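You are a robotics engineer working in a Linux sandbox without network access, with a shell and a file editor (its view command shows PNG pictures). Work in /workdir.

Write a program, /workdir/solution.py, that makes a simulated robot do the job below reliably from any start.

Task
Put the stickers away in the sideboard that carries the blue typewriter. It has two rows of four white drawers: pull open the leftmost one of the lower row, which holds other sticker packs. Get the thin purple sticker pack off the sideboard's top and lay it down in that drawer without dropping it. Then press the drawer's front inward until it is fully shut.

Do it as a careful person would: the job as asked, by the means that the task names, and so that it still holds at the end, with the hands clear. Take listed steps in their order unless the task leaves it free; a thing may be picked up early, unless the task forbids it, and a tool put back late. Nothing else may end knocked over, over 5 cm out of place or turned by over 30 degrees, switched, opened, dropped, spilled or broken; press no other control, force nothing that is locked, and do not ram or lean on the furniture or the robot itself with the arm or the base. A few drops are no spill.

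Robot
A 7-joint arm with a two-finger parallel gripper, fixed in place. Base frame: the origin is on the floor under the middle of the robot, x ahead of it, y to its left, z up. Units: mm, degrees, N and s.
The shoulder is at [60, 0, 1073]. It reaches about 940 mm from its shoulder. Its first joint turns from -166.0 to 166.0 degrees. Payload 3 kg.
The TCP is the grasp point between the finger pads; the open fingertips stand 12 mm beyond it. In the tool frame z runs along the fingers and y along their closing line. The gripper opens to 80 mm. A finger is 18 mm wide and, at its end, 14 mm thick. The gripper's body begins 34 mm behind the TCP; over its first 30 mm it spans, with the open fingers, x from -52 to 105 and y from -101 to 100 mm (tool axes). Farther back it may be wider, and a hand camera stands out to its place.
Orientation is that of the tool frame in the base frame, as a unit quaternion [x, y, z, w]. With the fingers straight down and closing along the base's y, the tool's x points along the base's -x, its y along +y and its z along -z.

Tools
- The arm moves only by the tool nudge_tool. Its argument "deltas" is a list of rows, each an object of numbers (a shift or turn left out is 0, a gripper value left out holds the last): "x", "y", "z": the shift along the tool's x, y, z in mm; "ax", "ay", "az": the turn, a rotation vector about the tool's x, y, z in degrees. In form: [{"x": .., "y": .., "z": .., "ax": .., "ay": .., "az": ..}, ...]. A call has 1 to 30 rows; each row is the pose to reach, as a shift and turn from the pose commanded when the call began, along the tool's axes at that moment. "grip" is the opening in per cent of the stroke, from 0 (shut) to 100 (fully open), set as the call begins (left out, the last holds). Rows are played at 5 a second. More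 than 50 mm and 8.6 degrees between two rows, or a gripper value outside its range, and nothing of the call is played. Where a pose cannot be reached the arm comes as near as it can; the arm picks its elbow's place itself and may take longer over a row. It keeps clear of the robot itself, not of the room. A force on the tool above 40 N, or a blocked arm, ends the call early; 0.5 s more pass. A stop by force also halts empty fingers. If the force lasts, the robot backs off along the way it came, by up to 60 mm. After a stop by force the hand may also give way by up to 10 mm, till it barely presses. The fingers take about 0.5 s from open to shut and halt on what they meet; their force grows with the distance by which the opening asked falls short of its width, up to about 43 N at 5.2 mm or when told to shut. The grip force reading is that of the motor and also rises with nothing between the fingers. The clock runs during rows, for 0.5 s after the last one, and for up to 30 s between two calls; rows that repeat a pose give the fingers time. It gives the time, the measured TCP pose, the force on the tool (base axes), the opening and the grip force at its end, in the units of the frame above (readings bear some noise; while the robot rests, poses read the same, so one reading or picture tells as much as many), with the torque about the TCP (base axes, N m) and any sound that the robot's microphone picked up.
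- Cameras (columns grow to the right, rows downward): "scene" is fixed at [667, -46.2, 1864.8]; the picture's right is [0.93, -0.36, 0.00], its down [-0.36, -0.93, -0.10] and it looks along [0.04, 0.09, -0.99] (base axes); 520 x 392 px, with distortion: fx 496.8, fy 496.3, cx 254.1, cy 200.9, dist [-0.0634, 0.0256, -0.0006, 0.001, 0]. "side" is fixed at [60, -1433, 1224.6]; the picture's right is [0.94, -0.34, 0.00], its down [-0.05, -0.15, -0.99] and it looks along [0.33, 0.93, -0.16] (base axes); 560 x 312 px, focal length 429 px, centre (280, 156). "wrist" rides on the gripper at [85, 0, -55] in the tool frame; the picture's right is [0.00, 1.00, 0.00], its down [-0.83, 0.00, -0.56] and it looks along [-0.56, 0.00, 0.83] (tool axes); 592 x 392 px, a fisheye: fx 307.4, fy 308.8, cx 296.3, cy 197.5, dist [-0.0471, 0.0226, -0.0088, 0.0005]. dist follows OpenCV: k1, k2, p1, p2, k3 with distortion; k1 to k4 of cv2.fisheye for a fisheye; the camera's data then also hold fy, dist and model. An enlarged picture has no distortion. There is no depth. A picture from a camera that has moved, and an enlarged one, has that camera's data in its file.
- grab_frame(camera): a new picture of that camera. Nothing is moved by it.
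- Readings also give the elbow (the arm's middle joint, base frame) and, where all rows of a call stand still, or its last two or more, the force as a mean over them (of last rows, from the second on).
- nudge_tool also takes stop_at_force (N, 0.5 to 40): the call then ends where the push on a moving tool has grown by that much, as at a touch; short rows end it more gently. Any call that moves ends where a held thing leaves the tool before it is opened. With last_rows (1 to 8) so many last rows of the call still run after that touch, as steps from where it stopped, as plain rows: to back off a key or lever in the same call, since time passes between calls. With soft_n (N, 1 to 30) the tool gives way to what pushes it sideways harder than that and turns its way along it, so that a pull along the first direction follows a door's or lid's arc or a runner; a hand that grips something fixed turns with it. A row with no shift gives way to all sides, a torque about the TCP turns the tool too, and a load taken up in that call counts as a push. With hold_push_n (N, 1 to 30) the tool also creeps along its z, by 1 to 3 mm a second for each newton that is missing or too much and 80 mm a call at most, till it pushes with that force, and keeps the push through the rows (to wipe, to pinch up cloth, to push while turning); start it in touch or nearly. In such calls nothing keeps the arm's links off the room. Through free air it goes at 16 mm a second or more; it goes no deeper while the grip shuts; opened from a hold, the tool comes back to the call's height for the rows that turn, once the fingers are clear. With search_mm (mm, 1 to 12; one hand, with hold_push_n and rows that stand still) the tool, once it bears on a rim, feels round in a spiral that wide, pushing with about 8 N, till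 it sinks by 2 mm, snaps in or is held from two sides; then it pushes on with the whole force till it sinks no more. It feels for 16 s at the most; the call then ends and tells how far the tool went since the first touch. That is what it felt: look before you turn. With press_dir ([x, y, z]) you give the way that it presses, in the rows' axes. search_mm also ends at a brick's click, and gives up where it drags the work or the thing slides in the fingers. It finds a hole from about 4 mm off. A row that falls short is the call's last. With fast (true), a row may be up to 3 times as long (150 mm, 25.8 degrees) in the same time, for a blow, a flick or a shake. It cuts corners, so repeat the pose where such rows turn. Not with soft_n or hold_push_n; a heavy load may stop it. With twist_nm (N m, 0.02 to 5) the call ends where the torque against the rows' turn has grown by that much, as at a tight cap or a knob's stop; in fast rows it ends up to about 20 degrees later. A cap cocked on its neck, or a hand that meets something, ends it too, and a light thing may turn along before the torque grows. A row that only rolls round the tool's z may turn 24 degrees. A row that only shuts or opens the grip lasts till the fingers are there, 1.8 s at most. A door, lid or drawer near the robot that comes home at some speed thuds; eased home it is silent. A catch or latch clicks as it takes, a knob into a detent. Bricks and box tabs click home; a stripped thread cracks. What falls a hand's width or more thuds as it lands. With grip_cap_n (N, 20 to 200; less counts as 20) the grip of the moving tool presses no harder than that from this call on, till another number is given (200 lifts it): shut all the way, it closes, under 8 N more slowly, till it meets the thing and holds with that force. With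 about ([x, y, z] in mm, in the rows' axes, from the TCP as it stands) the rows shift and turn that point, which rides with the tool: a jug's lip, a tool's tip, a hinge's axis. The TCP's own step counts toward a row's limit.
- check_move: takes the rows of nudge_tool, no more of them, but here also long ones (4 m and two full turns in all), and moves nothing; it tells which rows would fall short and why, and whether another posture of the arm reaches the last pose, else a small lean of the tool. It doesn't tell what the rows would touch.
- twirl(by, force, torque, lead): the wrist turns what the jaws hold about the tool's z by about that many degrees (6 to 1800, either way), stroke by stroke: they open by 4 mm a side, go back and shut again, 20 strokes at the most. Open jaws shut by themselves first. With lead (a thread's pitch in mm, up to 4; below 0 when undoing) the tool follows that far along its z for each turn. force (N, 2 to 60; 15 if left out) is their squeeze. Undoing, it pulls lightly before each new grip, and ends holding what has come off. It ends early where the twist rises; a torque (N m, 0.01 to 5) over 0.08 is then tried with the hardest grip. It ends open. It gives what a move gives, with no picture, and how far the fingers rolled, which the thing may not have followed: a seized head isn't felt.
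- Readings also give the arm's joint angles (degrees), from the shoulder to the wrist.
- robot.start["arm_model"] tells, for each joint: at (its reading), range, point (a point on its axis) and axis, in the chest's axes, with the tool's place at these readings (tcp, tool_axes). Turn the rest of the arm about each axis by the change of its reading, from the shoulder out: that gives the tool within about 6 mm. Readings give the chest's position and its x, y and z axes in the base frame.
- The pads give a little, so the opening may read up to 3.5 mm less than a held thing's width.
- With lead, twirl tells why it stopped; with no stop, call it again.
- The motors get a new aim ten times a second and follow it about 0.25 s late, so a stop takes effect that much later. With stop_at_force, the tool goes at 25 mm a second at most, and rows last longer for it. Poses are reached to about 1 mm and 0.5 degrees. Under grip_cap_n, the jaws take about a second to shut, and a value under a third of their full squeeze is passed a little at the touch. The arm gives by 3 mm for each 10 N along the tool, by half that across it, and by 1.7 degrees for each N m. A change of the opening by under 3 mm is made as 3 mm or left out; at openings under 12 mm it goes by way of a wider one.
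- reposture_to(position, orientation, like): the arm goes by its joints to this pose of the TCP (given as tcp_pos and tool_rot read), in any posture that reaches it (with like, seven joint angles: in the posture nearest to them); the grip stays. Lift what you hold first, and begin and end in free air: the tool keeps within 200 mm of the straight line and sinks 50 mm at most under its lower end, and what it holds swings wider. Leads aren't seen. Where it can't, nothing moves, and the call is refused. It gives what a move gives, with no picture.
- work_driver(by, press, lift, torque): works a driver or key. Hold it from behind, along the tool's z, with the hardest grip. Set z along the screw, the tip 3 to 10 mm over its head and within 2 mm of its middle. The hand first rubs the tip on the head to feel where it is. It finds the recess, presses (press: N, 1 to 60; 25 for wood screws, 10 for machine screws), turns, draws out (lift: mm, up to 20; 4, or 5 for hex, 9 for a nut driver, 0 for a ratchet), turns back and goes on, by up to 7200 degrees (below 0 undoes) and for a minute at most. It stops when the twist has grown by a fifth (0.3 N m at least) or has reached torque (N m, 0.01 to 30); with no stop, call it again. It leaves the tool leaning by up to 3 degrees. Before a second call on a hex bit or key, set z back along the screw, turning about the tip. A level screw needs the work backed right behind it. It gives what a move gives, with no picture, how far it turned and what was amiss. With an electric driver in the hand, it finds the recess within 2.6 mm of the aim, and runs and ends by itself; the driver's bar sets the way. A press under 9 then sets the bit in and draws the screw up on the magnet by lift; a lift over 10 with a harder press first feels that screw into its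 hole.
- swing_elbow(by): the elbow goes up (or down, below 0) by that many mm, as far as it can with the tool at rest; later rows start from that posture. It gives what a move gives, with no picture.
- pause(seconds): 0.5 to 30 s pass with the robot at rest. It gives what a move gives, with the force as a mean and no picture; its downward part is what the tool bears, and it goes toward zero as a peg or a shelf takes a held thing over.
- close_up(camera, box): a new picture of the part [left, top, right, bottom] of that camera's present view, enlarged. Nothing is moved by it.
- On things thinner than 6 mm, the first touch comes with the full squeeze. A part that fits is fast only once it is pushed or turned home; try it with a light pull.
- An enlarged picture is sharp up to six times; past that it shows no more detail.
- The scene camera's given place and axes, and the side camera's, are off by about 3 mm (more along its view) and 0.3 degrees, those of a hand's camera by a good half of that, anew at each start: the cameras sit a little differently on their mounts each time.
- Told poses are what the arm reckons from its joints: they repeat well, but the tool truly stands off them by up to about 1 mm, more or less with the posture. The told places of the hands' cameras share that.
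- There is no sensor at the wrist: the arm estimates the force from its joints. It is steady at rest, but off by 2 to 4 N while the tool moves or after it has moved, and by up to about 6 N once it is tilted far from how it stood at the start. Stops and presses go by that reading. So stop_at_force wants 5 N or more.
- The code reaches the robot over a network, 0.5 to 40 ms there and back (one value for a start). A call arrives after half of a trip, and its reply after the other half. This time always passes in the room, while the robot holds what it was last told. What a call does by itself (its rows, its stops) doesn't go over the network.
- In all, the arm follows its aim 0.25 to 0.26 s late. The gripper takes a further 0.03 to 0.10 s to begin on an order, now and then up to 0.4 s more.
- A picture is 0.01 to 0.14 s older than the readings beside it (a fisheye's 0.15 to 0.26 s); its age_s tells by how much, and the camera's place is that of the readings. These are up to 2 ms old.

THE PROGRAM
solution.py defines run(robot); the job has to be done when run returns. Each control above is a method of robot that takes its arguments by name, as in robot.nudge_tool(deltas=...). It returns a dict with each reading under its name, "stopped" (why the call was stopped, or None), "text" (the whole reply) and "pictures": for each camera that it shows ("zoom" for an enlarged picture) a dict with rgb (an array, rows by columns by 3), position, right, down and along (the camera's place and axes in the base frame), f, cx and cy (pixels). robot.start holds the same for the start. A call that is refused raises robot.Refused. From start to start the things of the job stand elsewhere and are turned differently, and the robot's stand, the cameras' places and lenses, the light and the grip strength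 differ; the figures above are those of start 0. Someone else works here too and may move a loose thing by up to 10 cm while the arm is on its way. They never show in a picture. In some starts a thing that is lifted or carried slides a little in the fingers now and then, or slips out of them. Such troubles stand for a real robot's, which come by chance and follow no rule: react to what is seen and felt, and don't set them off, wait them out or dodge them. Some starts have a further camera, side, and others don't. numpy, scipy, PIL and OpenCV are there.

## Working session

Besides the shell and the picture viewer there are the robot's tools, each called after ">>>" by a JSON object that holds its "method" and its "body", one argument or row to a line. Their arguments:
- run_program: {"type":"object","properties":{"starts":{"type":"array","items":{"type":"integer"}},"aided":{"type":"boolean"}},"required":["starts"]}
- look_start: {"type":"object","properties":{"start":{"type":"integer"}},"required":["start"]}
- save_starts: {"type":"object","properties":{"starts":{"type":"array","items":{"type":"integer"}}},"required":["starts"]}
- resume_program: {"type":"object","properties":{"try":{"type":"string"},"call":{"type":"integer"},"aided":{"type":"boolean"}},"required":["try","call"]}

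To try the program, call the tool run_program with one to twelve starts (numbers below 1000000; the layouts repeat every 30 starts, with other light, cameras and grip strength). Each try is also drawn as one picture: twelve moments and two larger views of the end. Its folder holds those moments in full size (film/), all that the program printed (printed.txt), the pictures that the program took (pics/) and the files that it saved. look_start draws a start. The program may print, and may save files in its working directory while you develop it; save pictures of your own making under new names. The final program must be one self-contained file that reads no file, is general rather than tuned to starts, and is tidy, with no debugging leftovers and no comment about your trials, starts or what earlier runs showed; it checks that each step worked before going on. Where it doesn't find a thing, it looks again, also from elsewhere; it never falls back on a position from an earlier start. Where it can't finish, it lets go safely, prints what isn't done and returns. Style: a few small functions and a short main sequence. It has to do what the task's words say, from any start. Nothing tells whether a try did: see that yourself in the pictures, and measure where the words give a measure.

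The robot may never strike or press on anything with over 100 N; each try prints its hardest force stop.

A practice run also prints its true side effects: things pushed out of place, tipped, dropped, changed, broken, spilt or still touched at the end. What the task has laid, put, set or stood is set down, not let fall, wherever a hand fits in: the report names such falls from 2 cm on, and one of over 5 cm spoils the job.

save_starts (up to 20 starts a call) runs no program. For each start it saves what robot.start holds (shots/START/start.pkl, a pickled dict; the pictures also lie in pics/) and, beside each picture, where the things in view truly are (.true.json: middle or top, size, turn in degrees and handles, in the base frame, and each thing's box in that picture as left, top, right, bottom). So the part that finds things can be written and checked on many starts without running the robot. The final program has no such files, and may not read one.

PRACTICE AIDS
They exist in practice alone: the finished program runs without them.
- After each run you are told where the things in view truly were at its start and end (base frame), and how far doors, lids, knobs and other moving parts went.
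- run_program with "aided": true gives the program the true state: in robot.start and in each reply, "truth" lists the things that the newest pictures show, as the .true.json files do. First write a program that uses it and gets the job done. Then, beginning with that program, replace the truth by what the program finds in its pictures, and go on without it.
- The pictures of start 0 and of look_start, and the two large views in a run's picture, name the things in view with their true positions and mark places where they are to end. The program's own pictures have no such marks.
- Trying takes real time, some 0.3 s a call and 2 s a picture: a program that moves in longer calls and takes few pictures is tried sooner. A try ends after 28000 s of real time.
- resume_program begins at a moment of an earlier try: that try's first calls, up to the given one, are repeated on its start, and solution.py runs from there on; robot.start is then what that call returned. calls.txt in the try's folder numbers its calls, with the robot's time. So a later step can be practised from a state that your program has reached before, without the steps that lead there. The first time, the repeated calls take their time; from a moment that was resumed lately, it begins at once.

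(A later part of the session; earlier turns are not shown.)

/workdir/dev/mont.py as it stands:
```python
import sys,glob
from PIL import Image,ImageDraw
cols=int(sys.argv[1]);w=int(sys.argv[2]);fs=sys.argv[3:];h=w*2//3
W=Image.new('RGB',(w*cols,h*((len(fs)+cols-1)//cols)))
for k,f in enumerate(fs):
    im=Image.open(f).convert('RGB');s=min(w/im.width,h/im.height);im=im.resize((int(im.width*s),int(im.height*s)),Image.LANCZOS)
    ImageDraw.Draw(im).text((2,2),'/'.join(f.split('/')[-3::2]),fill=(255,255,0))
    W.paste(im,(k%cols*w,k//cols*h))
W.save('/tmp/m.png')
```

>>> {"method": "run_program", "body": {
  "starts": [0,2,4,8,10,14,24,27]
}}

```text
start 0: the program ran to its end; ended at 121 s after 67 calls; force stops 0; side effects: none; picture: runs/011_start0/film.png
truly, at the start (base frame, mm): typewriter sideboard first lower drawer middle [860.0, 323.0, 635.0], slid to 0.0 (shut 0.0, open 260.0); sticker pack middle [860.0, -88.0, 952.0], turned -5.0 degrees
truly, at the end (base frame, mm): typewriter sideboard first lower drawer middle [860.0, 323.0, 635.0], slid to -0.0 (shut 0.0, open 260.0); sticker pack middle [887.0, 382.0, 592.0], turned 89.0 degrees; typewriter sideboard first upper drawer middle [860.0, 323.0, 813.0], slid to 0.0 (shut 0.0, open 260.0); space bar middle [791.0, 360.0, 984.0], slid to -0.0 (shut 0.0, open 8.0); letter n key middle [810.0, 326.0, 992.0], slid to -0.0 (shut 0.0, open 9.0); letter m key middle [810.0, 304.0, 992.0], slid to -0.0 (shut 0.0, open 9.0); letter b key middle [810.0, 349.0, 992.0], slid to -0.0 (shut 0.0, open 9.0); letter v key middle [810.0, 371.0, 992.0], slid to -0.0 (shut 0.0, open 9.0); letter c key middle [810.0, 394.0, 992.0], slid to -0.0 (shut 0.0, open 9.0); letter j key middle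 [831.0, 315.0, 1001.0], slid to -0.0 (shut 0.0, open 9.0); letter h key middle [831.0, 337.0, 1001.0], slid to -0.0 (shut 0.0, open 9.0); letter k key middle [831.0, 292.0, 1001.0], slid to -0.0 (shut 0.0, open 9.0); letter g key middle [831.0, 360.0, 1001.0], slid to -0.0 (shut 0.0, open 9.0); letter l key middle [831.0, 270.0, 1001.0], slid to -0.0 (shut 0.0, open 9.0); letter f key middle [831.0, 382.0, 1001.0], slid to -0.0 (shut 0.0, open 9.0); letter u key middle [852.0, 326.0, 1010.0], slid to -0.0 (shut 0.0, open 9.0)
truly, parts that move: typewriter sideboard first lower drawer slides from 0 (shut) to 260 (open) mm: 0 at the start, 0 to 260 on the way, -0 at the end; space bar slides from 0 (shut) to 8 (open) mm: -0 at the start, -0 to -0 on the way, -0 at the end; letter m key slides from 0 (shut) to 9 (open) mm: -0 at the start, -0 to -0 on the way, -0 at the end; letter n key slides from 0 (shut) to 9 (open) mm: -0 at the start, -0 to -0 on the way, -0 at the end; letter b key slides from 0 (shut) to 9 (open) mm: -0 at the start, -0 to -0 on the way, -0 at the end; letter v key slides from 0 (shut) to 9 (open) mm: -0 at the start, -0 to -0 on the way, -0 at the end; letter c key slides from 0 (shut) to 9 (open) mm: -0 at the start, -0 to -0 on the way, -0 at the end; letter k key slides from 0 (shut) to 9 (open) mm: -0 at the start, -0 to -0 on the way, -0 at the end

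start 2: the program ran to its end; ended at 122 s after 67 calls; force stops 0; side effects: none; picture: runs/011_start2/film.png
truly, at the start (base frame, mm): typewriter sideboard first lower drawer middle [860.0, 273.0, 635.0], slid to 0.0 (shut 0.0, open 260.0); sticker pack middle [860.0, -124.0, 952.0], turned -5.0 degrees
truly, at the end (base frame, mm): typewriter sideboard first lower drawer middle [860.0, 273.0, 635.0], slid to -0.0 (shut 0.0, open 260.0); sticker pack middle [891.0, 341.0, 592.0], turned 90.0 degrees; typewriter sideboard first upper drawer middle [860.0, 273.0, 813.0], slid to 0.0 (shut 0.0, open 260.0); space bar middle [791.0, 310.0, 984.0], slid to -0.0 (shut 0.0, open 8.0); letter n key middle [810.0, 276.0, 992.0], slid to -0.0 (shut 0.0, open 9.0); letter b key middle [810.0, 299.0, 992.0], slid to -0.0 (shut 0.0, open 9.0); letter m key middle [810.0, 254.0, 992.0], slid to -0.0 (shut 0.0, open 9.0); letter v key middle [810.0, 321.0, 992.0], slid to -0.0 (shut 0.0, open 9.0); letter c key middle [810.0, 344.0, 992.0], slid to -0.0 (shut 0.0, open 9.0); letter x key middle [810.0, 366.0, 992.0], slid to -0.0 (shut 0.0, open 9.0); letter z key middle [810.0, 389.0, 992.0], slid to -0.0 (shut 0.0, open 9.0); letter h key middle [831.0, 287.0, 1001.0], slid to -0.0 (shut 0.0, open 9.0); letter j key middle [831.0, 265.0, 1001.0], slid to -0.0 (shut 0.0, open 9.0); letter g key middle [831.0, 310.0, 1001.0], slid to -0.0 (shut 0.0, open 9.0); letter k key middle [831.0, 242.0, 1001.0], slid to -0.0 (shut 0.0, open 9.0); letter f key middle [831.0, 332.0, 1001.0], slid to -0.0 (shut 0.0, open 9.0)
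truly, parts that move: typewriter sideboard first lower drawer slides from 0 (shut) to 260 (open) mm: 0 at the start, 0 to 260 on the way, -0 at the end; space bar slides from 0 (shut) to 8 (open) mm: -0 at the start, -0 to -0 on the way, -0 at the end; letter m key slides from 0 (shut) to 9 (open) mm: -0 at the start, -0 to -0 on the way, -0 at the end; letter n key slides from 0 (shut) to 9 (open) mm: -0 at the start, -0 to -0 on the way, -0 at the end; letter b key slides from 0 (shut) to 9 (open) mm: -0 at the start, -0 to -0 on the way, -0 at the end; letter v key slides from 0 (shut) to 9 (open) mm: -0 at the start, -0 to -0 on the way, -0 at the end; letter c key slides from 0 (shut) to 9 (open) mm: -0 at the start, -0 to -0 on the way, -0 at the end; letter k key slides from 0 (shut) to 9 (open) mm: -0 at the start, -0 to -0 on the way, -0 at the end

start 4: the program ran to its end; ended at 137 s after 77 calls; force stops 0; side effects: none; picture: runs/011_start4/film.png
truly, at the start (base frame, mm): typewriter sideboard first lower drawer middle [344.0, 872.0, 635.0], slid to 0.0 (shut 0.0, open 260.0); sticker pack middle [500.0, 716.0, 952.0], turned 40.0 degrees; letter l key middle [361.0, 814.0, 1001.0], slid to -0.0 (shut 0.0, open 9.0); letter m key middle [322.0, 823.0, 992.0], slid to -0.0 (shut 0.0, open 9.0); letter p key middle [384.0, 821.0, 1010.0], slid to -0.0 (shut 0.0, open 9.0); letter k key middle [345.0, 830.0, 1001.0], slid to -0.0 (shut 0.0, open 9.0); letter n key middle [306.0, 839.0, 992.0], slid to -0.0 (shut 0.0, open 9.0); letter o key middle [368.0, 837.0, 1010.0], slid to -0.0 (shut 0.0, open 9.0)
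truly, at the end (base frame, mm): typewriter sideboard first lower drawer middle [344.0, 872.0, 635.0], slid to -0.0 (shut 0.0, open 260.0); sticker pack middle [344.0, 947.0, 592.0], turned 111.0 degrees; typewriter sideboard first upper drawer middle [344.0, 872.0, 813.0], slid to 0.0 (shut 0.0, open 260.0); space bar middle [269.0, 849.0, 984.0], slid to -0.0 (shut 0.0, open 8.0); letter n key middle [306.0, 839.0, 992.0], slid to -0.0 (shut 0.0, open 9.0); letter m key middle [322.0, 823.0, 992.0], slid to -0.0 (shut 0.0, open 9.0); letter b key middle [290.0, 855.0, 992.0], slid to -0.0 (shut 0.0, open 9.0); letter v key middle [275.0, 871.0, 992.0], slid to -0.0 (shut 0.0, open 9.0); letter c key middle [259.0, 887.0, 992.0], slid to -0.0 (shut 0.0, open 9.0); letter x key middle [243.0, 903.0, 992.0], slid to -0.0 (shut 0.0, open 9.0); letter z key middle [227.0, 918.0, 992.0], slid to -0.0 (shut 0.0, open 9.0); letter j key middle [329.0, 846.0, 1001.0], slid to -0.0 (shut 0.0, open 9.0); letter h key middle [313.0, 862.0, 1001.0], slid to -0.0 (shut 0.0, open 9.0); letter k key middle [345.0, 830.0, 1001.0], slid to -0.0 (shut 0.0, open 9.0); letter g key middle [297.0, 878.0, 1001.0], slid to -0.0 (shut 0.0, open 9.0); letter l key middle [361.0, 814.0, 1001.0], slid to -0.0 (shut 0.0, open 9.0)
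truly, parts that move: typewriter sideboard first lower drawer slides from 0 (shut) to 260 (open) mm: 0 at the start, 0 to 260 on the way, -0 at the end; letter l key slides from 0 (shut) to 9 (open) mm: -0 at the start, -0 to -0 on the way, -0 at the end; letter m key slides from 0 (shut) to 9 (open) mm: -0 at the start, -0 to -0 on the way, -0 at the end; letter p key slides from 0 (shut) to 9 (open) mm: -0 at the start, -0 to -0 on the way, -0 at the end; letter k key slides from 0 (shut) to 9 (open) mm: -0 at the start, -0 to -0 on the way, -0 at the end; letter n key slides from 0 (shut) to 9 (open) mm: -0 at the start, -0 to -0 on the way, -0 at the end; letter o key slides from 0 (shut) to 9 (open) mm: -0 at the start, -0 to -0 on the way, -0 at the end; space bar slides from 0 (shut) to 8 (open) mm: -0 at the start, -0 to -0 on the way, -0 at the end

start 8: the program ran to its end; ended at 134 s after 75 calls; force stops 0; side effects: none; picture: runs/011_start8/film.png
truly, at the start (base frame, mm): typewriter sideboard first lower drawer middle [910.0, 323.0, 635.0], slid to 0.0 (shut 0.0, open 260.0); sticker pack middle [910.0, -98.0, 952.0], turned -5.0 degrees
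truly, at the end (base frame, mm): typewriter sideboard first lower drawer middle [910.0, 323.0, 635.0], slid to -0.0 (shut 0.0, open 260.0); sticker pack middle [940.0, 384.0, 592.0], turned 90.0 degrees; typewriter sideboard first upper drawer middle [910.0, 323.0, 813.0], slid to 0.0 (shut 0.0, open 260.0); space bar middle [841.0, 360.0, 984.0], slid to -0.0 (shut 0.0, open 8.0); letter n key middle [860.0, 326.0, 992.0], slid to -0.0 (shut 0.0, open 9.0); letter m key middle [860.0, 304.0, 992.0], slid to -0.0 (shut 0.0, open 9.0); letter b key middle [860.0, 349.0, 992.0], slid to -0.0 (shut 0.0, open 9.0); letter v key middle [860.0, 371.0, 992.0], slid to -0.0 (shut 0.0, open 9.0); letter c key middle [860.0, 394.0, 992.0], slid to -0.0 (shut 0.0, open 9.0); letter x key middle [860.0, 416.0, 992.0], slid to -0.0 (shut 0.0, open 9.0); letter z key middle [860.0, 439.0, 992.0], slid to -0.0 (shut 0.0, open 9.0); letter j key middle [881.0, 315.0, 1001.0], slid to -0.0 (shut 0.0, open 9.0); letter h key middle [881.0, 337.0, 1001.0], slid to -0.0 (shut 0.0, open 9.0); letter k key middle [881.0, 292.0, 1001.0], slid to -0.0 (shut 0.0, open 9.0); letter g key middle [881.0, 360.0, 1001.0], slid to -0.0 (shut 0.0, open 9.0); letter l key middle [881.0, 270.0, 1001.0], slid to -0.0 (shut 0.0, open 9.0)
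truly, parts that move: typewriter sideboard first lower drawer slides from 0 (shut) to 260 (open) mm: 0 at the start, 0 to 259.9 on the way, -0 at the end; space bar slides from 0 (shut) to 8 (open) mm: -0 at the start, -0 to -0 on the way, -0 at the end; letter m key slides from 0 (shut) to 9 (open) mm: -0 at the start, -0 to -0 on the way, -0 at the end; letter n key slides from 0 (shut) to 9 (open) mm: -0 at the start, -0 to -0 on the way, -0 at the end; letter b key slides from 0 (shut) to 9 (open) mm: -0 at the start, -0 to -0 on the way, -0 at the end; letter v key slides from 0 (shut) to 9 (open) mm: -0 at the start, -0 to -0 on the way, -0 at the end; letter c key slides from 0 (shut) to 9 (open) mm: -0 at the start, -0 to -0 on the way, -0 at the end; letter k key slides from 0 (shut) to 9 (open) mm: -0 at the start, -0 to -0 on the way, -0 at the end

start 10: the program ran to its end; ended at 142 s after 85 calls; force stops 0; side effects: none; picture: runs/011_start10/film.png
truly, at the start (base frame, mm): typewriter sideboard first lower drawer middle [414.0, 872.0, 635.0], slid to 0.0 (shut 0.0, open 260.0); sticker pack middle [739.0, 548.0, 952.0], turned 40.0 degrees
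truly, at the end (base frame, mm): typewriter sideboard first lower drawer middle [414.0, 872.0, 635.0], slid to -0.0 (shut 0.0, open 260.0); sticker pack middle [390.0, 942.0, 592.0], turned 137.0 degrees; typewriter sideboard first upper drawer middle [414.0, 872.0, 813.0], slid to 0.0 (shut 0.0, open 260.0); space bar middle [340.0, 849.0, 984.0], slid to -0.0 (shut 0.0, open 8.0); letter n key middle [377.0, 839.0, 992.0], slid to -0.0 (shut 0.0, open 9.0); letter b key middle [361.0, 855.0, 992.0], slid to -0.0 (shut 0.0, open 9.0); letter m key middle [393.0, 823.0, 992.0], slid to -0.0 (shut 0.0, open 9.0); letter v key middle [345.0, 871.0, 992.0], slid to -0.0 (shut 0.0, open 9.0); letter c key middle [329.0, 887.0, 992.0], slid to -0.0 (shut 0.0, open 9.0); letter x key middle [313.0, 903.0, 992.0], slid to -0.0 (shut 0.0, open 9.0); letter z key middle [298.0, 918.0, 992.0], slid to -0.0 (shut 0.0, open 9.0); letter h key middle [384.0, 862.0, 1001.0], slid to -0.0 (shut 0.0, open 9.0); letter j key middle [400.0, 846.0, 1001.0], slid to -0.0 (shut 0.0, open 9.0); letter g key middle [368.0, 878.0, 1001.0], slid to -0.0 (shut 0.0, open 9.0); letter k key middle [416.0, 830.0, 1001.0], slid to -0.0 (shut 0.0, open 9.0); letter f key middle [352.0, 894.0, 1001.0], slid to -0.0 (shut 0.0, open 9.0)
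truly, parts that move: typewriter sideboard first lower drawer slides from 0 (shut) to 260 (open) mm: 0 at the start, 0 to 260 on the way, -0 at the end; space bar slides from 0 (shut) to 8 (open) mm: -0 at the start, -0 to -0 on the way, -0 at the end; letter m key slides from 0 (shut) to 9 (open) mm: -0 at the start, -0 to -0 on the way, -0 at the end; letter n key slides from 0 (shut) to 9 (open) mm: -0 at the start, -0 to -0 on the way, -0 at the end; letter b key slides from 0 (shut) to 9 (open) mm: -0 at the start, -0 to -0 on the way, -0 at the end; letter v key slides from 0 (shut) to 9 (open) mm: -0 at the start, -0 to -0 on the way, -0 at the end; letter c key slides from 0 (shut) to 9 (open) mm: -0 at the start, -0 to -0 on the way, -0 at the end; letter k key slides from 0 (shut) to 9 (open) mm: -0 at the start, -0 to -0 on the way, -0 at the end

start 14: the program ran to its end; ended at 103 s after 63 calls; force stops 0; side effects: none; picture: runs/011_start14/film.png
truly, at the start (base frame, mm): typewriter sideboard first lower drawer middle [810.0, 323.0, 635.0], slid to 0.0 (shut 0.0, open 260.0); sticker pack middle [810.0, 95.0, 952.0], turned -5.0 degrees
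truly, at the end (base frame, mm): typewriter sideboard first lower drawer middle [550.0, 323.0, 635.0], slid to 260.0 (shut 0.0, open 260.0); sticker pack middle [689.0, -218.0, 952.0], turned 0.0 degrees; typewriter sideboard first lower drawer top [590.0, 323.0, 584.0], turned -90.0 degrees
truly, parts that move: typewriter sideboard first lower drawer slides from 0 (shut) to 260 (open) mm: 0 at the start, 0 to 260 on the way, 260 at the end; space bar slides from 0 (shut) to 8 (open) mm: -0 at the start, -0 to -0 on the way, -0 at the end; letter m key slides from 0 (shut) to 9 (open) mm: -0 at the start, -0 to -0 on the way, -0 at the end; letter n key slides from 0 (shut) to 9 (open) mm: -0 at the start, -0 to -0 on the way, -0 at the end; letter b key slides from 0 (shut) to 9 (open) mm: -0 at the start, -0 to -0 on the way, -0 at the end; letter v key slides from 0 (shut) to 9 (open) mm: -0 at the start, -0 to -0 on the way, -0 at the end; letter c key slides from 0 (shut) to 9 (open) mm: -0 at the start, -0 to -0 on the way, -0 at the end; letter k key slides from 0 (shut) to 9 (open) mm: -0 at the start, -0 to -0 on the way, -0 at the end
Not done: the pack is not in the drawer

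start 24: the program ran to its end; ended at 123 s after 67 calls; force stops 0; side effects: none; picture: runs/011_start24/film.png
truly, at the start (base frame, mm): typewriter sideboard first lower drawer middle [837.0, -379.0, 635.0], slid to 0.0 (shut 0.0, open 260.0); sticker pack middle [560.0, -602.0, 952.0], turned -50.0 degrees
truly, at the end (base frame, mm): typewriter sideboard first lower drawer middle [837.0, -379.0, 635.0], slid to -0.0 (shut 0.0, open 260.0); sticker pack middle [902.0, -358.0, 592.0], turned 46.0 degrees; typewriter sideboard first upper drawer middle [837.0, -379.0, 813.0], slid to 0.0 (shut 0.0, open 260.0); space bar middle [814.0, -305.0, 984.0], slid to -0.0 (shut 0.0, open 8.0); letter n key middle [804.0, -342.0, 992.0], slid to -0.0 (shut 0.0, open 9.0); letter m key middle [788.0, -358.0, 992.0], slid to -0.0 (shut 0.0, open 9.0); letter b key middle [819.0, -326.0, 992.0], slid to -0.0 (shut 0.0, open 9.0); letter v key middle [835.0, -310.0, 992.0], slid to -0.0 (shut 0.0, open 9.0); letter c key middle [851.0, -294.0, 992.0], slid to -0.0 (shut 0.0, open 9.0); letter x key middle [867.0, -278.0, 992.0], slid to -0.0 (shut 0.0, open 9.0); letter z key middle [883.0, -262.0, 992.0], slid to -0.0 (shut 0.0, open 9.0); letter j key middle [810.0, -365.0, 1001.0], slid to -0.0 (shut 0.0, open 9.0); letter h key middle [826.0, -349.0, 1001.0], slid to -0.0 (shut 0.0, open 9.0); letter k key middle [795.0, -381.0, 1001.0], slid to -0.0 (shut 0.0, open 9.0); letter g key middle [842.0, -333.0, 1001.0], slid to -0.0 (shut 0.0, open 9.0); letter l key middle [779.0, -397.0, 1001.0], slid to -0.0 (shut 0.0, open 9.0)
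truly, parts that move: typewriter sideboard first lower drawer slides from 0 (shut) to 260 (open) mm: 0 at the start, 0 to 260 on the way, -0 at the end; space bar slides from 0 (shut) to 8 (open) mm: -0 at the start, -0 to -0 on the way, -0 at the end; letter m key slides from 0 (shut) to 9 (open) mm: -0 at the start, -0 to -0 on the way, -0 at the end; letter n key slides from 0 (shut) to 9 (open) mm: -0 at the start, -0 to -0 on the way, -0 at the end; letter b key slides from 0 (shut) to 9 (open) mm: -0 at the start, -0 to -0 on the way, -0 at the end; letter v key slides from 0 (shut) to 9 (open) mm: -0 at the start, -0 to -0 on the way, -0 at the end; letter c key slides from 0 (shut) to 9 (open) mm: -0 at the start, -0 to -0 on the way, -0 at the end; letter k key slides from 0 (shut) to 9 (open) mm: -0 at the start, -0 to -0 on the way, -0 at the end

start 27: the program ran to its end; ended at 53 s after 34 calls; force stops 0; side effects: none; picture: runs/011_start27/film.png
truly, at the start (base frame, mm): typewriter sideboard first lower drawer middle [860.0, 323.0, 635.0], slid to 0.0 (shut 0.0, open 260.0); sticker pack middle [760.0, -30.0, 952.0], turned -5.0 degrees
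truly, at the end (base frame, mm): typewriter sideboard first lower drawer middle [613.0, 323.0, 635.0], slid to 247.2 (shut 0.0, open 260.0); sticker pack middle [760.0, -30.0, 952.0], turned -5.0 degrees; typewriter sideboard first lower drawer top [653.0, 323.0, 584.0], turned -90.0 degrees; sticker pack middle [642.0, 325.0, 587.0], turned -89.0 degrees; sticker pack middle [642.0, 421.0, 587.0], turned -91.0 degrees; sticker pack middle [642.0, 225.0, 587.0], turned -88.0 degrees; space bar middle [791.0, 360.0, 984.0], slid to -0.0 (shut 0.0, open 8.0); letter n key middle [810.0, 326.0, 992.0], slid to -0.0 (shut 0.0, open 9.0); letter m key middle [810.0, 304.0, 992.0], slid to -0.0 (shut 0.0, open 9.0); letter b key middle [810.0, 349.0, 992.0], slid to -0.0 (shut 0.0, open 9.0); letter v key middle [810.0, 371.0, 992.0], slid to -0.0 (shut 0.0, open 9.0); letter c key middle [810.0, 394.0, 992.0], slid to -0.0 (shut 0.0, open 9.0); letter x key middle [810.0, 416.0, 992.0], slid to -0.0 (shut 0.0, open 9.0)
truly, parts that move: typewriter sideboard first lower drawer slides from 0 (shut) to 260 (open) mm: 0 at the start, 0 to 247.2 on the way, 247.2 at the end; space bar slides from 0 (shut) to 8 (open) mm: -0 at the start, -0 to -0 on the way, -0 at the end; letter m key slides from 0 (shut) to 9 (open) mm: -0 at the start, -0 to -0 on the way, -0 at the end; letter n key slides from 0 (shut) to 9 (open) mm: -0 at the start, -0 to -0 on the way, -0 at the end; letter b key slides from 0 (shut) to 9 (open) mm: -0 at the start, -0 to -0 on the way, -0 at the end; letter v key slides from 0 (shut) to 9 (open) mm: -0 at the start, -0 to -0 on the way, -0 at the end; letter c key slides from 0 (shut) to 9 (open) mm: -0 at the start, -0 to -0 on the way, -0 at the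 end; letter k key slides from 0 (shut) to 9 (open) mm: -0 at the start, -0 to -0 on the way, -0 at the end
Not done: the drawer did not open
```

```bash
cd /workdir/runs; cut -c1-170 011_start27/log.txt | sed -n 8,45p; echo; cut -c1-170 011_start14/log.txt | tail -32; echo;  cut -c1-170 011_start4/log.txt | grep -A32 "pick_pack/jump " | head -40; ls 011_start14/pics | grep png | tr '\n' ' '
```

```text
     refine [-1.5  1.6  0. ] 0.46
   = find_sideboard [-1.5  1.6  0. ]
6 open_drawer/jump t 8.6 [-310.     0.1  849.4] F [2.3 1.  0.2] w 79.9 0.2 [59, 20, 4, 148, -114, 71, -102] 
7 open_drawer/jump/stay t 9.7 [-309.9    0.2  849.6] F [2.3 1.2 0.1] w 79.9 0.0 [59, 19, 4, 148, -114, 71, -102] 
8 open_drawer t 12.2 [-70.1   1.4 688.2] F [ 3.4  3.6 -0.1] w 40.1 0.1 [45, 59, -8, 104, -134, 58, -98] 
9 open_drawer t 14.1 [  2.5   0.3 682.5] F [1.5 1.3 0.2] w 40.1 0.0 [41, 66, -9, 89, -136, 50, -102] 
10 open_drawer/stay t 15.4 [  2.1   0.1 681.6] F [0.1 2.2 1.2] w 11.9 41.6 [41, 66, -9, 89, -136, 50, -102] 
11 open_drawer t 20.6 [-238.7   -0.4  681.7] F [ 3.1  0.1 -0.5] w 11.9 42.0 [59, 54, -3, 125, -122, 77, -90] 
12 open_drawer t 22.8 [-245.2   -0.7  681.8] F [ 1.1 -0.6 -2.1] w 11.9 42.4 [60, 54, -2, 125, -121, 78, -89] stopped in row 9: the force on the tool changed by as much a
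13 open_drawer/stay t 24.1 [-244.7    0.1  681.9] F [ 0.9  1.7 -0.5] w 39.8 0.0 [59, 54, -2, 125, -122, 77, -89] 
14 open_drawer t 25.8 [-310.3    0.2  691.2] F [ 2.2  1.8 -1.5] w 39.8 0.1 [63, 52, 2, 131, -115, 82, -88] 
15 open_drawer t 27.6 [-309.9   -0.5  850.4] F [ 1.5  1.3 -0.2] w 39.8 0.0 [63, 22, 2, 148, -113, 75, -100] 
16 open_drawer/look wrist
   = drawer_out 248.0
17 open_drawer t 29.5 [-317.9    0.3  687.8] F [ 1.5  1.3 -0.1] w 39.8 0.1 [64, 52, 2, 131, -114, 82, -87] 
18 open_drawer t 31.4 [-245.4   -0.1  682.4] F [ 2.4  1.  -1.6] w 39.8 0.1 [60, 54, -3, 125, -121, 77, -89] 
19 open_drawer/stay t 32.8 [-245.5   -0.1  682.1] F [ 2.5  1.  -0.1] w 11.6 41.3 [60, 54, -3, 125, -121, 77, -89] 
20 open_drawer t 33.9 [-245.5   -0.1  682.1] F [ 2.4  0.9 -0.1] w 11.6 42.0 [60, 54, -3, 125, -121, 77, -89] 
21 open_drawer t 35.4 [-246.1   -0.1  682.1] F [ 1.7  1.1 -0.3] w 11.6 42.0 [60, 54, -3, 125, -121, 77, -89] stopped in row 5: the force on the tool changed by as much a
22 open_drawer/stay t 36.7 [-246.1   -0.1  682.1] F [ 2.7  1.5 -0.3] w 39.8 0.1 [60, 54, -3, 125, -121, 77, -89] 
23 open_drawer t 38.4 [-309.9   -0.2  692. ] F [ 3.1  1.6 -0.3] w 39.8 0.0 [64, 52, 1, 131, -115, 81, -88] 
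24 open_drawer t 40.1 [-310.2   -0.2  849.9] F [ 2.8  1.8 -1.1] w 39.8 0.0 [64, 22, 1, 148, -113, 75, -100] 
25 open_drawer/look wrist
   = drawer_out 249.0
26 open_drawer t 42.1 [-319.     0.3  688.4] F [ 2.2  0.1 -1.4] w 39.8 0.1 [65, 52, 2, 131, -114, 82, -87] 
27 open_drawer t 44.0 [-246.1    0.2  682.1] F [ 1.4  1.5 -0.5] w 39.8 0.0 [61, 54, -3, 125, -121, 76, -89] 
28 open_drawer/stay t 45.3 [-246.3    0.2  681.8] F [ 2.1  1.4 -0.5] w 11.6 41.8 [61, 54, -3, 125, -121, 76, -89] 
29 open_drawer t 46.4 [-246.3    0.2  681.8] F [ 2.1  1.6 -0.5] w 11.6 41.7 [61, 54, -3, 125, -121, 76, -89] 
30 open_drawer t 47.9 [-246.5    0.2  681.8] F [ 1.8  1.4 -0.5] w 11.6 42.2 [61, 54, -3, 125, -121, 76, -89] stopped in row 4: the force on the tool changed by as much a
31 open_drawer/stay t 49.2 [-246.5    0.2  681.8] F [ 2.1  1.5 -0.5] w 39.8 0.1 [61, 54, -3, 125, -121, 76, -89] 
32 open_drawer t 50.9 [-310.    -0.9  692.1] F [0.4 1.3 0. ] w 39.8 0.0 [65, 51, 1, 131, -115, 81, -88] 
33 open_drawer t 52.6 [-310.2    0.   850. ] F [1.6 2.5 0.3] w 39.8 0.0 [64, 22, 0, 148, -113, 75, -100] 
34 open_drawer/look wrist
   = drawer_out 249.0

40 slide_pack_to_edge/locate_pack t 68.8 [ -26.2 -538.3 1115. ] F [-0.3  1.9  2.3] w 79.6 0.0 [12, -5, -33, 130, 8, 19, -196] 
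41 slide_pack_to_edge/locate_pack/look wrist
   = find_pack [  32.  -539.5  360. ]
42 pick_pack/jump t 72.8 [ -70.  -539.6 1019.9] F [-0.3  2.2  2.1] w 79.6 0.0 [-53, 3, 22, 145, 145, 62, -73] 
43 pick_pack/jump/stay t 74.0 [ -70.  -539.6 1019.9] F [-0.3  2.2  2.2] w 79.6 0.1 [-53, 3, 22, 145, 145, 62, -73] 
44 pick_pack/look wrist
   = find_pack None
45  t 75.5 [-150.1 -539.3 1099.9] F [-0.5  3.3  2.4] w 79.6 0.1 [-54, -21, 17, 157, 136, 60, -56] 
46 slide_pack_to_edge/look scene
   = find_pack [  28.5 -538.   359.7]
47 slide_pack_to_edge/jump t 79.7 [  -0.  -442.1 1130.6] F [-1.   0.1  1.7] w 79.6 0.0 [12, -6, -24, 130, -7, 21, -175] 
48 slide_pack_to_edge/jump/stay t 80.9 [  -0.1 -442.4 1130.2] F [-1.1  0.1  1.2] w 79.6 0.1 [12, -6, -24, 130, -6, 21, -175] 
49 slide_pack_to_edge/locate_pack t 82.4 [ -26.7 -538.2 1115.1] F [-0.3  2.2  2.1] w 79.6 0.1 [12, -5, -32, 130, 8, 20, -196] 
50 slide_pack_to_edge/locate_pack/look wrist
   = find_pack [  32.  -539.5  360. ]
51 pick_pack/jump t 86.5 [ -69.7 -539.5 1020.5] F [-2.1  3.1  3.1] w 79.6 0.1 [-61, 3, 30, 145, 145, 62, -73] 
52 pick_pack/jump/stay t 87.6 [ -69.7 -539.5 1020.5] F [-2.2  3.1  3.2] w 79.6 0.0 [-61, 3, 30, 145, 145, 62, -73] 
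53 pick_pack/look wrist
   = find_pack None
54  t 89.2 [-150.6 -539.8 1098.9] F [-1.1  3.1  2.7] w 79.6 0.1 [-64, -23, 27, 158, 137, 63, -54] 
55 slide_pack_to_edge/look scene
   = find_pack [  28.5 -538.   359.7]
56 slide_pack_to_edge/jump t 93.4 [  -0.  -442.4 1130. ] F [-1.   2.4  3. ] w 79.6 0.0 [12, -6, -23, 130, -6, 21, -175] 
57 slide_pack_to_edge/jump/stay t 94.5 [  -0.  -442.5 1130. ] F [-1.1  2.4  3.1] w 79.6 0.0 [12, -6, -23, 130, -6, 21, -175] 
58 slide_pack_to_edge/locate_pack t 96.1 [ -26.2 -538.3 1115.3] F [-0.2  2.3  2.2] w 79.6 0.0 [11, -5, -32, 130, 7, 20, -195] 
59 slide_pack_to_edge/locate_pack/look wrist
   = find_pack [  32. -539.  360.]
60 pick_pack/jump t 100.2 [ -69.8 -539.5 1019.8] F [-0.7  4.3  3.3] w 79.6 0.1 [-53, 3, 22, 145, 144, 62, -73] 
61 pick_pack/jump/stay t 101.3 [ -69.7 -539.3 1019.8] F [-0.7  4.3  3.4] w 79.6 0.1 [-53, 3, 22, 145, 144, 62, -73] 
62 pick_pack/look wrist
   = find_pack None
63  t 102.9 [-150.2 -538.5 1100.3] F [-1.2  3.7  2.8] w 79.6 0.0 [-54, -21, 18, 157, 136, 61, -56] 

43 pick_pack/jump t 73.2 [ -70.2 -637.3 1020.1] F [ 4. -2. -2.] w 80.0 0.0 [-14, 14, 33, 132, 146, 55, -77] 
44 pick_pack/jump/stay t 74.3 [ -70.2 -637.1 1020.1] F [ 4. -2. -2.] w 80.0 0.1 [-14, 14, 33, 132, 146, 55, -77] 
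45 pick_pack/look wrist
   = find_pack [  32.5 -639.    -1. ]
46 pick_pack t 75.8 [ -44.5 -637.1  952.7] F [ 3.7 -1.7 -2.3] w 31.6 0.1 [-11, 27, 30, 126, 147, 57, -86] 
47 pick_pack t 78.1 [   4.1 -636.5  953.1] F [ 3.8 -1.7 -1.7] w 31.6 0.0 [-7, 32, 30, 117, 148, 52, -86] 
48 pick_pack/stay t 79.5 [   4.1 -636.4  953.2] F [ 3.7 -2.  -1.2] w 4.9 19.8 [-7, 32, 30, 117, 148, 52, -86] 
49 pick_pack t 81.0 [   4.4 -636.7  973.8] F [ 4.  -1.5 -1.9] w 4.9 19.7 [-7, 30, 31, 117, 148, 51, -85] 
50 pick_pack t 83.0 [-110.5 -637.2 1009.1] F [ 3.6 -1.2 -2.4] w 4.9 20.0 [-15, 9, 31, 140, 145, 60, -76] 
51 lay_pack/jump t 86.8 [-130.    45.   959.8] F [ 1.3  0.  -1.2] w 4.9 20.5 [64, 30, 21, 101, 12, 38, 28] 
52 lay_pack/jump/stay t 88.0 [-130.    45.   959.8] F [ 1.3  0.1 -1.2] w 4.9 20.1 [64, 30, 21, 101, 12, 38, 28] 
53 lay_pack t 91.3 [-110.3   43.8  789.7] F [ 0.9 -1.1 -1.1] w 4.9 20.2 [66, 50, 19, 95, 9, 25, 24] 
54 lay_pack t 92.6 [-110.    45.1  760.4] F [ 1.1 -0.1 -1.5] w 4.9 19.7 [66, 54, 19, 93, 9, 23, 24] 
55 lay_pack t 94.4 [-78.3  45.3 712.2] F [ 1.9 -0.6 -1.6] w 4.9 20.2 [67, 64, 18, 81, 8, 26, 22] 
56 lay_pack t 95.9 [-76.2  44.4 675. ] F [ 1.6  0.3 -1.2] w 4.9 20.4 [67, 70, 18, 76, 7, 25, 21] 
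57 lay_pack/set_down/touch_down t 97.2 [-75.4  44.4 671. ] F [ 1.6 -0.1 -1.7] w 4.9 19.9 [68, 70, 18, 75, 7, 25, 21] stopped in row 4: the force on the tool changed by as
58 lay_pack/set_down/touch_down t 98.3 [-75.4  44.7 670.9] F [ 1.2  0.4 -1.2] w 4.9 20.0 [68, 70, 18, 75, 7, 25, 21] stopped in row 3: the force on the tool changed by as
59 lay_pack/set_down/stay t 99.6 [-75.4  44.7 670.9] F [ 1.3  0.3 -1.7] w 20.0 0.0 [68, 70, 18, 75, 7, 25, 21] 
60 lay_pack/set_down t 101.0 [-75.7  38.9 670.7] F [ 1.5 -1.3 -1.4] w 40.0 0.2 [67, 70, 18, 76, 7, 25, 20] 
61 lay_pack/set_down t 102.9 [-75.9  20.8 662.6] F [ 1.3  0.  -1.4] w 40.0 0.1 [65, 70, 18, 79, 7, 23, 19] 
62 lay_pack/set_down t 105.0 [-76.2   8.8 642.3] F [ 1.8  0.  -1.2] w 40.0 0.0 [64, 72, 18, 78, 7, 22, 17] 
63 lay_pack/set_down t 106.5 [-76.2  -3.3 643. ] F [ 0.9  0.2 -1.3] w 40.0 0.1 [62, 71, 19, 80, 7, 21, 16] 
64 lay_pack/set_down t 108.3 [-76.2  24.7 685.1] F [ 0.1 -0.4 -2. ] w 40.0 0.1 [65, 66, 18, 81, 8, 24, 20] 
65 lay_pack t 109.6 [-77.2  30.6 711.7] F [ 1.3  0.1 -2. ] w 40.0 0.0 [65, 63, 18, 83, 8, 25, 21] 
66 lay_pack t 111.2 [-110.7   29.5  759.8] F [ 0.9 -0.1 -1.7] w 40.0 0.0 [64, 53, 20, 95, 9, 22, 22] 
67 lay_pack t 112.5 [-109.8   30.5  790.2] F [ 1.1 -0.7 -1.5] w 40.0 0.3 [64, 49, 20, 97, 9, 24, 23] 
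68 lay_pack/stay t 113.8 [-109.8   30.5  790.2] F [ 1.1 -0.6 -1.5] w 80.0 0.0 [64, 49, 20, 97, 9, 24, 23] 
69 lay_pack/look wrist
   = find_pack [-54.1  54.3  65.5]
70 lay_pack t 115.9 [-199.7    0.1  949.8] F [ 1.5  0.4 -1.9] w 80.0 0.0 [56, 19, 29, 121, 17, 30, 24] 
71 shut_drawer/jump t 119.8 [-300.2    0.3  870.2] F [ 3.6 -1.6 -3. ] w 80.0 0.0 [106, 24, 3, 134, -109, 67, -112] 
72 shut_drawer/jump/stay t 121.0 [-300.2    0.1  870.2] F [ 3.6 -1.6 -3.1] w 80.0 0.0 [106, 24, 3, 134, -109, 67, -112] 
73 shut_drawer t 122.7 [-299.6    0.1  718.1] F [ 3.2 -0.9 -1.8] w 0.0 14.6 [107, 49, 2, 121, -113, 72, -100] 
000_scene.png 000_side.png 000_wrist.png 001_wrist.png 002_scene.png 005_wrist.png 020_wrist.png 023_scene.png 028_wrist.png 034_wrist.png 040_wrist.png 044_wrist.png 046_scene.png 051_wrist.png 055_wrist.png 057_scene.png 062_wrist.png 066_wrist.png 068_scene.png 073_wrist.png 077_wrist.png 
```

```bash
cd /workdir/runs; python ../dev/mont.py 3 592 011_start14/pics/0{40,44}_wrist.png $(ls 011_start4/pics/*wrist.png | tail -2) 011_start4/film/*0[89]*.png; ls 011_start4/film; for s in 0 2 8 10 24; do grep -h "open_drawer t\|touch_down\|shut_drawer t" 011_start$s/log.txt | cut -c1-130 | sed -n '3,4p;9,30p' | grep -v drag; echo; done
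```

```text
00_0s.png
01_8s.png
02_20s.png
03_32s.png
04_38s.png
05_52s.png
06_69s.png
07_79s.png
08_93s.png
09_105s.png
10_120s.png
11_137s.png
11 open_drawer t 19.9 [-242.7    1.3  682.2] F [-1.3  3.9  1.4] w 11.7 42.9 [57, 52, -2, 127, -125, 73, -90] 
12 open_drawer t 23.6 [-258.7    1.4  682.2] F [ 1.9  0.2 -0.8] w 11.7 43.6 [58, 52, -1, 128, -124, 74, -89] stopped in row 16: th
47 lay_pack/set_down/touch_down t 81.0 [-75.8  45.7 655.6] F [ 0.2 -0.1  2.9] w 5.0 42.9 [16, 63, 16, 93, 19, 17, 5] stopped in ro
48 lay_pack/set_down/touch_down t 82.2 [-76.   45.5 654.9] F [ 0.5 -0.5  2.9] w 5.0 42.6 [16, 63, 17, 93, 19, 17, 5] stopped in ro
63 shut_drawer t 106.7 [-300.2   -0.4  718. ] F [0.2 1.4 0.4] w 0.0 30.8 [59, 44, 3, 136, -119, 77, -90] 
64 shut_drawer t 108.2 [-259.6    0.4  718.2] F [0.3 0.9 2.3] w 0.0 31.1 [57, 45, 0, 133, -123, 74, -92] 
65 shut_drawer t 114.5 [  6.3  -0.2 716.9] F [-4.3 -0.2  3.1] w 0.0 31.0 [41, 61, -10, 93, -136, 49, -102] 
66 shut_drawer t 118.8 [ 22.2  -0.5 716.8] F [-6.2  0.5  2.9] w 0.0 30.3 [40, 62, -10, 89, -136, 48, -102] stopped in row 19: the 
67 shut_drawer t 120.8 [-97.    1.  717.3] F [1.4 2.7 1.5] w 0.0 30.9 [49, 53, -9, 112, -134, 59, -96] 

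11 open_drawer t 20.6 [-242.1   -0.4  681.6] F [1.5 0.4 0. ] w 11.9 31.0 [54, 51, -2, 132, -128, 76, -86] 
12 open_drawer t 24.4 [-257.8   -0.5  681.8] F [-1.2  0.2  0. ] w 11.9 31.6 [55, 51, -1, 133, -127, 77, -86] stopped in row 16: th
47 lay_pack/set_down/touch_down t 81.9 [-74.7  44.9 653.6] F [-1.1 -0.6  0.4] w 4.9 30.8 [13, 61, 16, 97, 24, 16, -3] stopped in r
48 lay_pack/set_down/touch_down t 82.9 [-74.9  45.1 653.5] F [-1.9 -0.6  0.5] w 4.9 30.8 [13, 61, 16, 97, 24, 16, -2] stopped in r
63 shut_drawer t 108.3 [-299.3   -0.1  717.9] F [-0.8 -0.7  0. ] w 0.0 23.3 [56, 44, 2, 141, -123, 79, -87] 
64 shut_drawer t 109.6 [-260.4    0.2  717.9] F [-1.2 -0.  -0.2] w 0.0 23.3 [54, 44, 0, 138, -127, 76, -88] 
65 shut_drawer t 116.0 [  4.8   0.3 718.2] F [-7.2 -0.4 -0.4] w 0.0 22.7 [38, 58, -10, 98, -142, 50, -98] 
66 shut_drawer t 120.4 [ 21.3   0.3 718.1] F [-4.4 -0.5  0.4] w 0.0 23.0 [37, 60, -10, 95, -142, 49, -98] stopped in row 20: the f
67 shut_drawer t 122.3 [-97.1   0.4 718.5] F [-1.1  0.5  0.3] w 0.0 22.5 [45, 51, -9, 117, -138, 61, -93] 

11 open_drawer t 20.1 [-242.9   -1.4  682. ] F [ 0.9 -1.6 -0.9] w 11.7 35.0 [53, 54, -4, 121, -128, 70, -93] 
12 open_drawer t 23.8 [-258.    -1.3  682.1] F [-1.5  0.4  0. ] w 11.7 35.3 [54, 53, -3, 123, -126, 71, -92] stopped in row 16: th
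55 lay_pack/set_down/touch_down t 93.7 [-75.2  45.6 651. ] F [-0.7 -0.2  0.2] w 4.9 34.8 [14, 70, 18, 80, 11, 24, 10] stopped in r
56 lay_pack/set_down/touch_down t 94.8 [-74.8  44.8 650.5] F [ 0.5 -0.4 -0.3] w 4.9 35.2 [14, 70, 18, 80, 11, 24, 10] stopped in r
71 shut_drawer t 120.0 [-300.3    0.3  718.2] F [-1.5  0.2 -1.2] w 0.0 23.8 [54, 46, 2, 131, -124, 74, -94] 
72 shut_drawer t 121.5 [-259.6   -0.3  718. ] F [-1.8  0.6 -1.2] w 0.0 24.2 [52, 47, -1, 127, -127, 71, -95] 
73 shut_drawer t 127.9 [  6.3   1.2 718.4] F [-6.7  1.6 -0.3] w 0.0 24.5 [36, 66, -9, 81, -136, 44, -107] 
74 shut_drawer t 132.3 [ 22.2   1.5 718.3] F [-5.4  0.2 -0.4] w 0.0 23.9 [35, 68, -9, 76, -135, 42, -109] stopped in row 19: the f
75 shut_drawer t 134.2 [-96.8   0.7 718.9] F [-1.1  0.8 -0.4] w 0.0 24.2 [44, 56, -9, 103, -134, 54, -100] 

11 open_drawer t 19.7 [-238.1   -1.3  680.8] F [ 5.8 -0.3  1.5] w 11.8 34.0 [97, 57, -2, 112, -126, 67, -98] 
12 open_drawer t 23.9 [-258.5   -1.5  681.2] F [ 2.1 -0.8  1.8] w 11.8 34.0 [98, 56, -1, 114, -125, 68, -98] stopped in row 19: th
65 lay_pack/set_down/touch_down t 102.7 [-76.2  44.9 655.4] F [ 0.7 -1.1  1.1] w 5.1 33.9 [64, 77, 18, 64, 6, 31, 16] stopped in r
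66 lay_pack/set_down/touch_down t 103.8 [-75.8  45.  655.2] F [ 1.6 -1.3  0.6] w 5.1 33.9 [64, 77, 18, 64, 6, 31, 16] stopped in r
81 shut_drawer t 128.1 [-300.5   -1.   718. ] F [3.5 0.1 2.1] w 0.0 16.7 [100, 48, 1, 123, -122, 71, -99] 
82 shut_drawer t 129.6 [-259.3    0.4  718. ] F [0.7 0.6 0.6] w 0.0 16.2 [97, 50, 0, 118, -124, 68, -100] 
83 shut_drawer t 135.9 [  3.6   1.  718.2] F [-8.6  0.   3.6] w 0.0 16.7 [80, 73, -6, 68, -130, 42, -117] 
84 shut_drawer t 139.8 [ 17.3   1.4 717.8] F [-4.8 -1.4  2.3] w 0.0 16.7 [79, 75, -5, 63, -129, 40, -119] stopped in row 17: the f
85 shut_drawer t 141.7 [-101.1    0.2  718.3] F [ 2.3 -0.1  1.3] w 0.0 15.9 [89, 60, -6, 94, -130, 53, -107] 

11 open_drawer t 20.1 [-244.5    0.5  681.8] F [-0.1 -0.6 -0.6] w 11.9 28.2 [12, 52, -6, 129, -128, 72, -86] 
12 open_drawer t 23.5 [-258.     0.8  681.8] F [-0.6  0.4  1.3] w 11.9 29.2 [12, 52, -5, 131, -127, 73, -86] stopped in row 14: th
47 lay_pack/set_down/touch_down t 82.7 [-75.3  44.3 652.2] F [-0.1 -1.1  0.3] w 5.1 28.7 [-35, 64, 19, 93, 14, 18, 5] stopped in r
48 lay_pack/set_down/touch_down t 83.8 [-75.1  44.3 651.8] F [ 0.3 -1.4  0.8] w 5.1 28.8 [-35, 64, 19, 93, 14, 18, 5] stopped in r
63 shut_drawer t 109.4 [-300.1    0.2  718.1] F [-3.   2.  -0.2] w 0.0 22.8 [14, 44, -2, 139, -123, 75, -87] 
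64 shut_drawer t 110.9 [-259.8    0.2  718.1] F [-0.4  1.1 -0.6] w 0.0 22.4 [12, 45, -5, 135, -127, 72, -88] 
65 shut_drawer t 117.2 [  5.5   0.8 718.5] F [-5.4  2.   0.6] w 0.0 22.7 [-4, 61, -14, 93, -140, 46, -97] 
66 shut_drawer t 121.3 [ 20.7   1.6 718.6] F [-5.2  1.2  0.6] w 0.0 22.6 [-5, 63, -14, 90, -140, 45, -98] stopped in row 18: the f
67 shut_drawer t 123.3 [-98.1   0.6 718.8] F [-0.2  1.8 -1.1] w 0.0 21.9 [4, 53, -14, 114, -137, 57, -92] 
```

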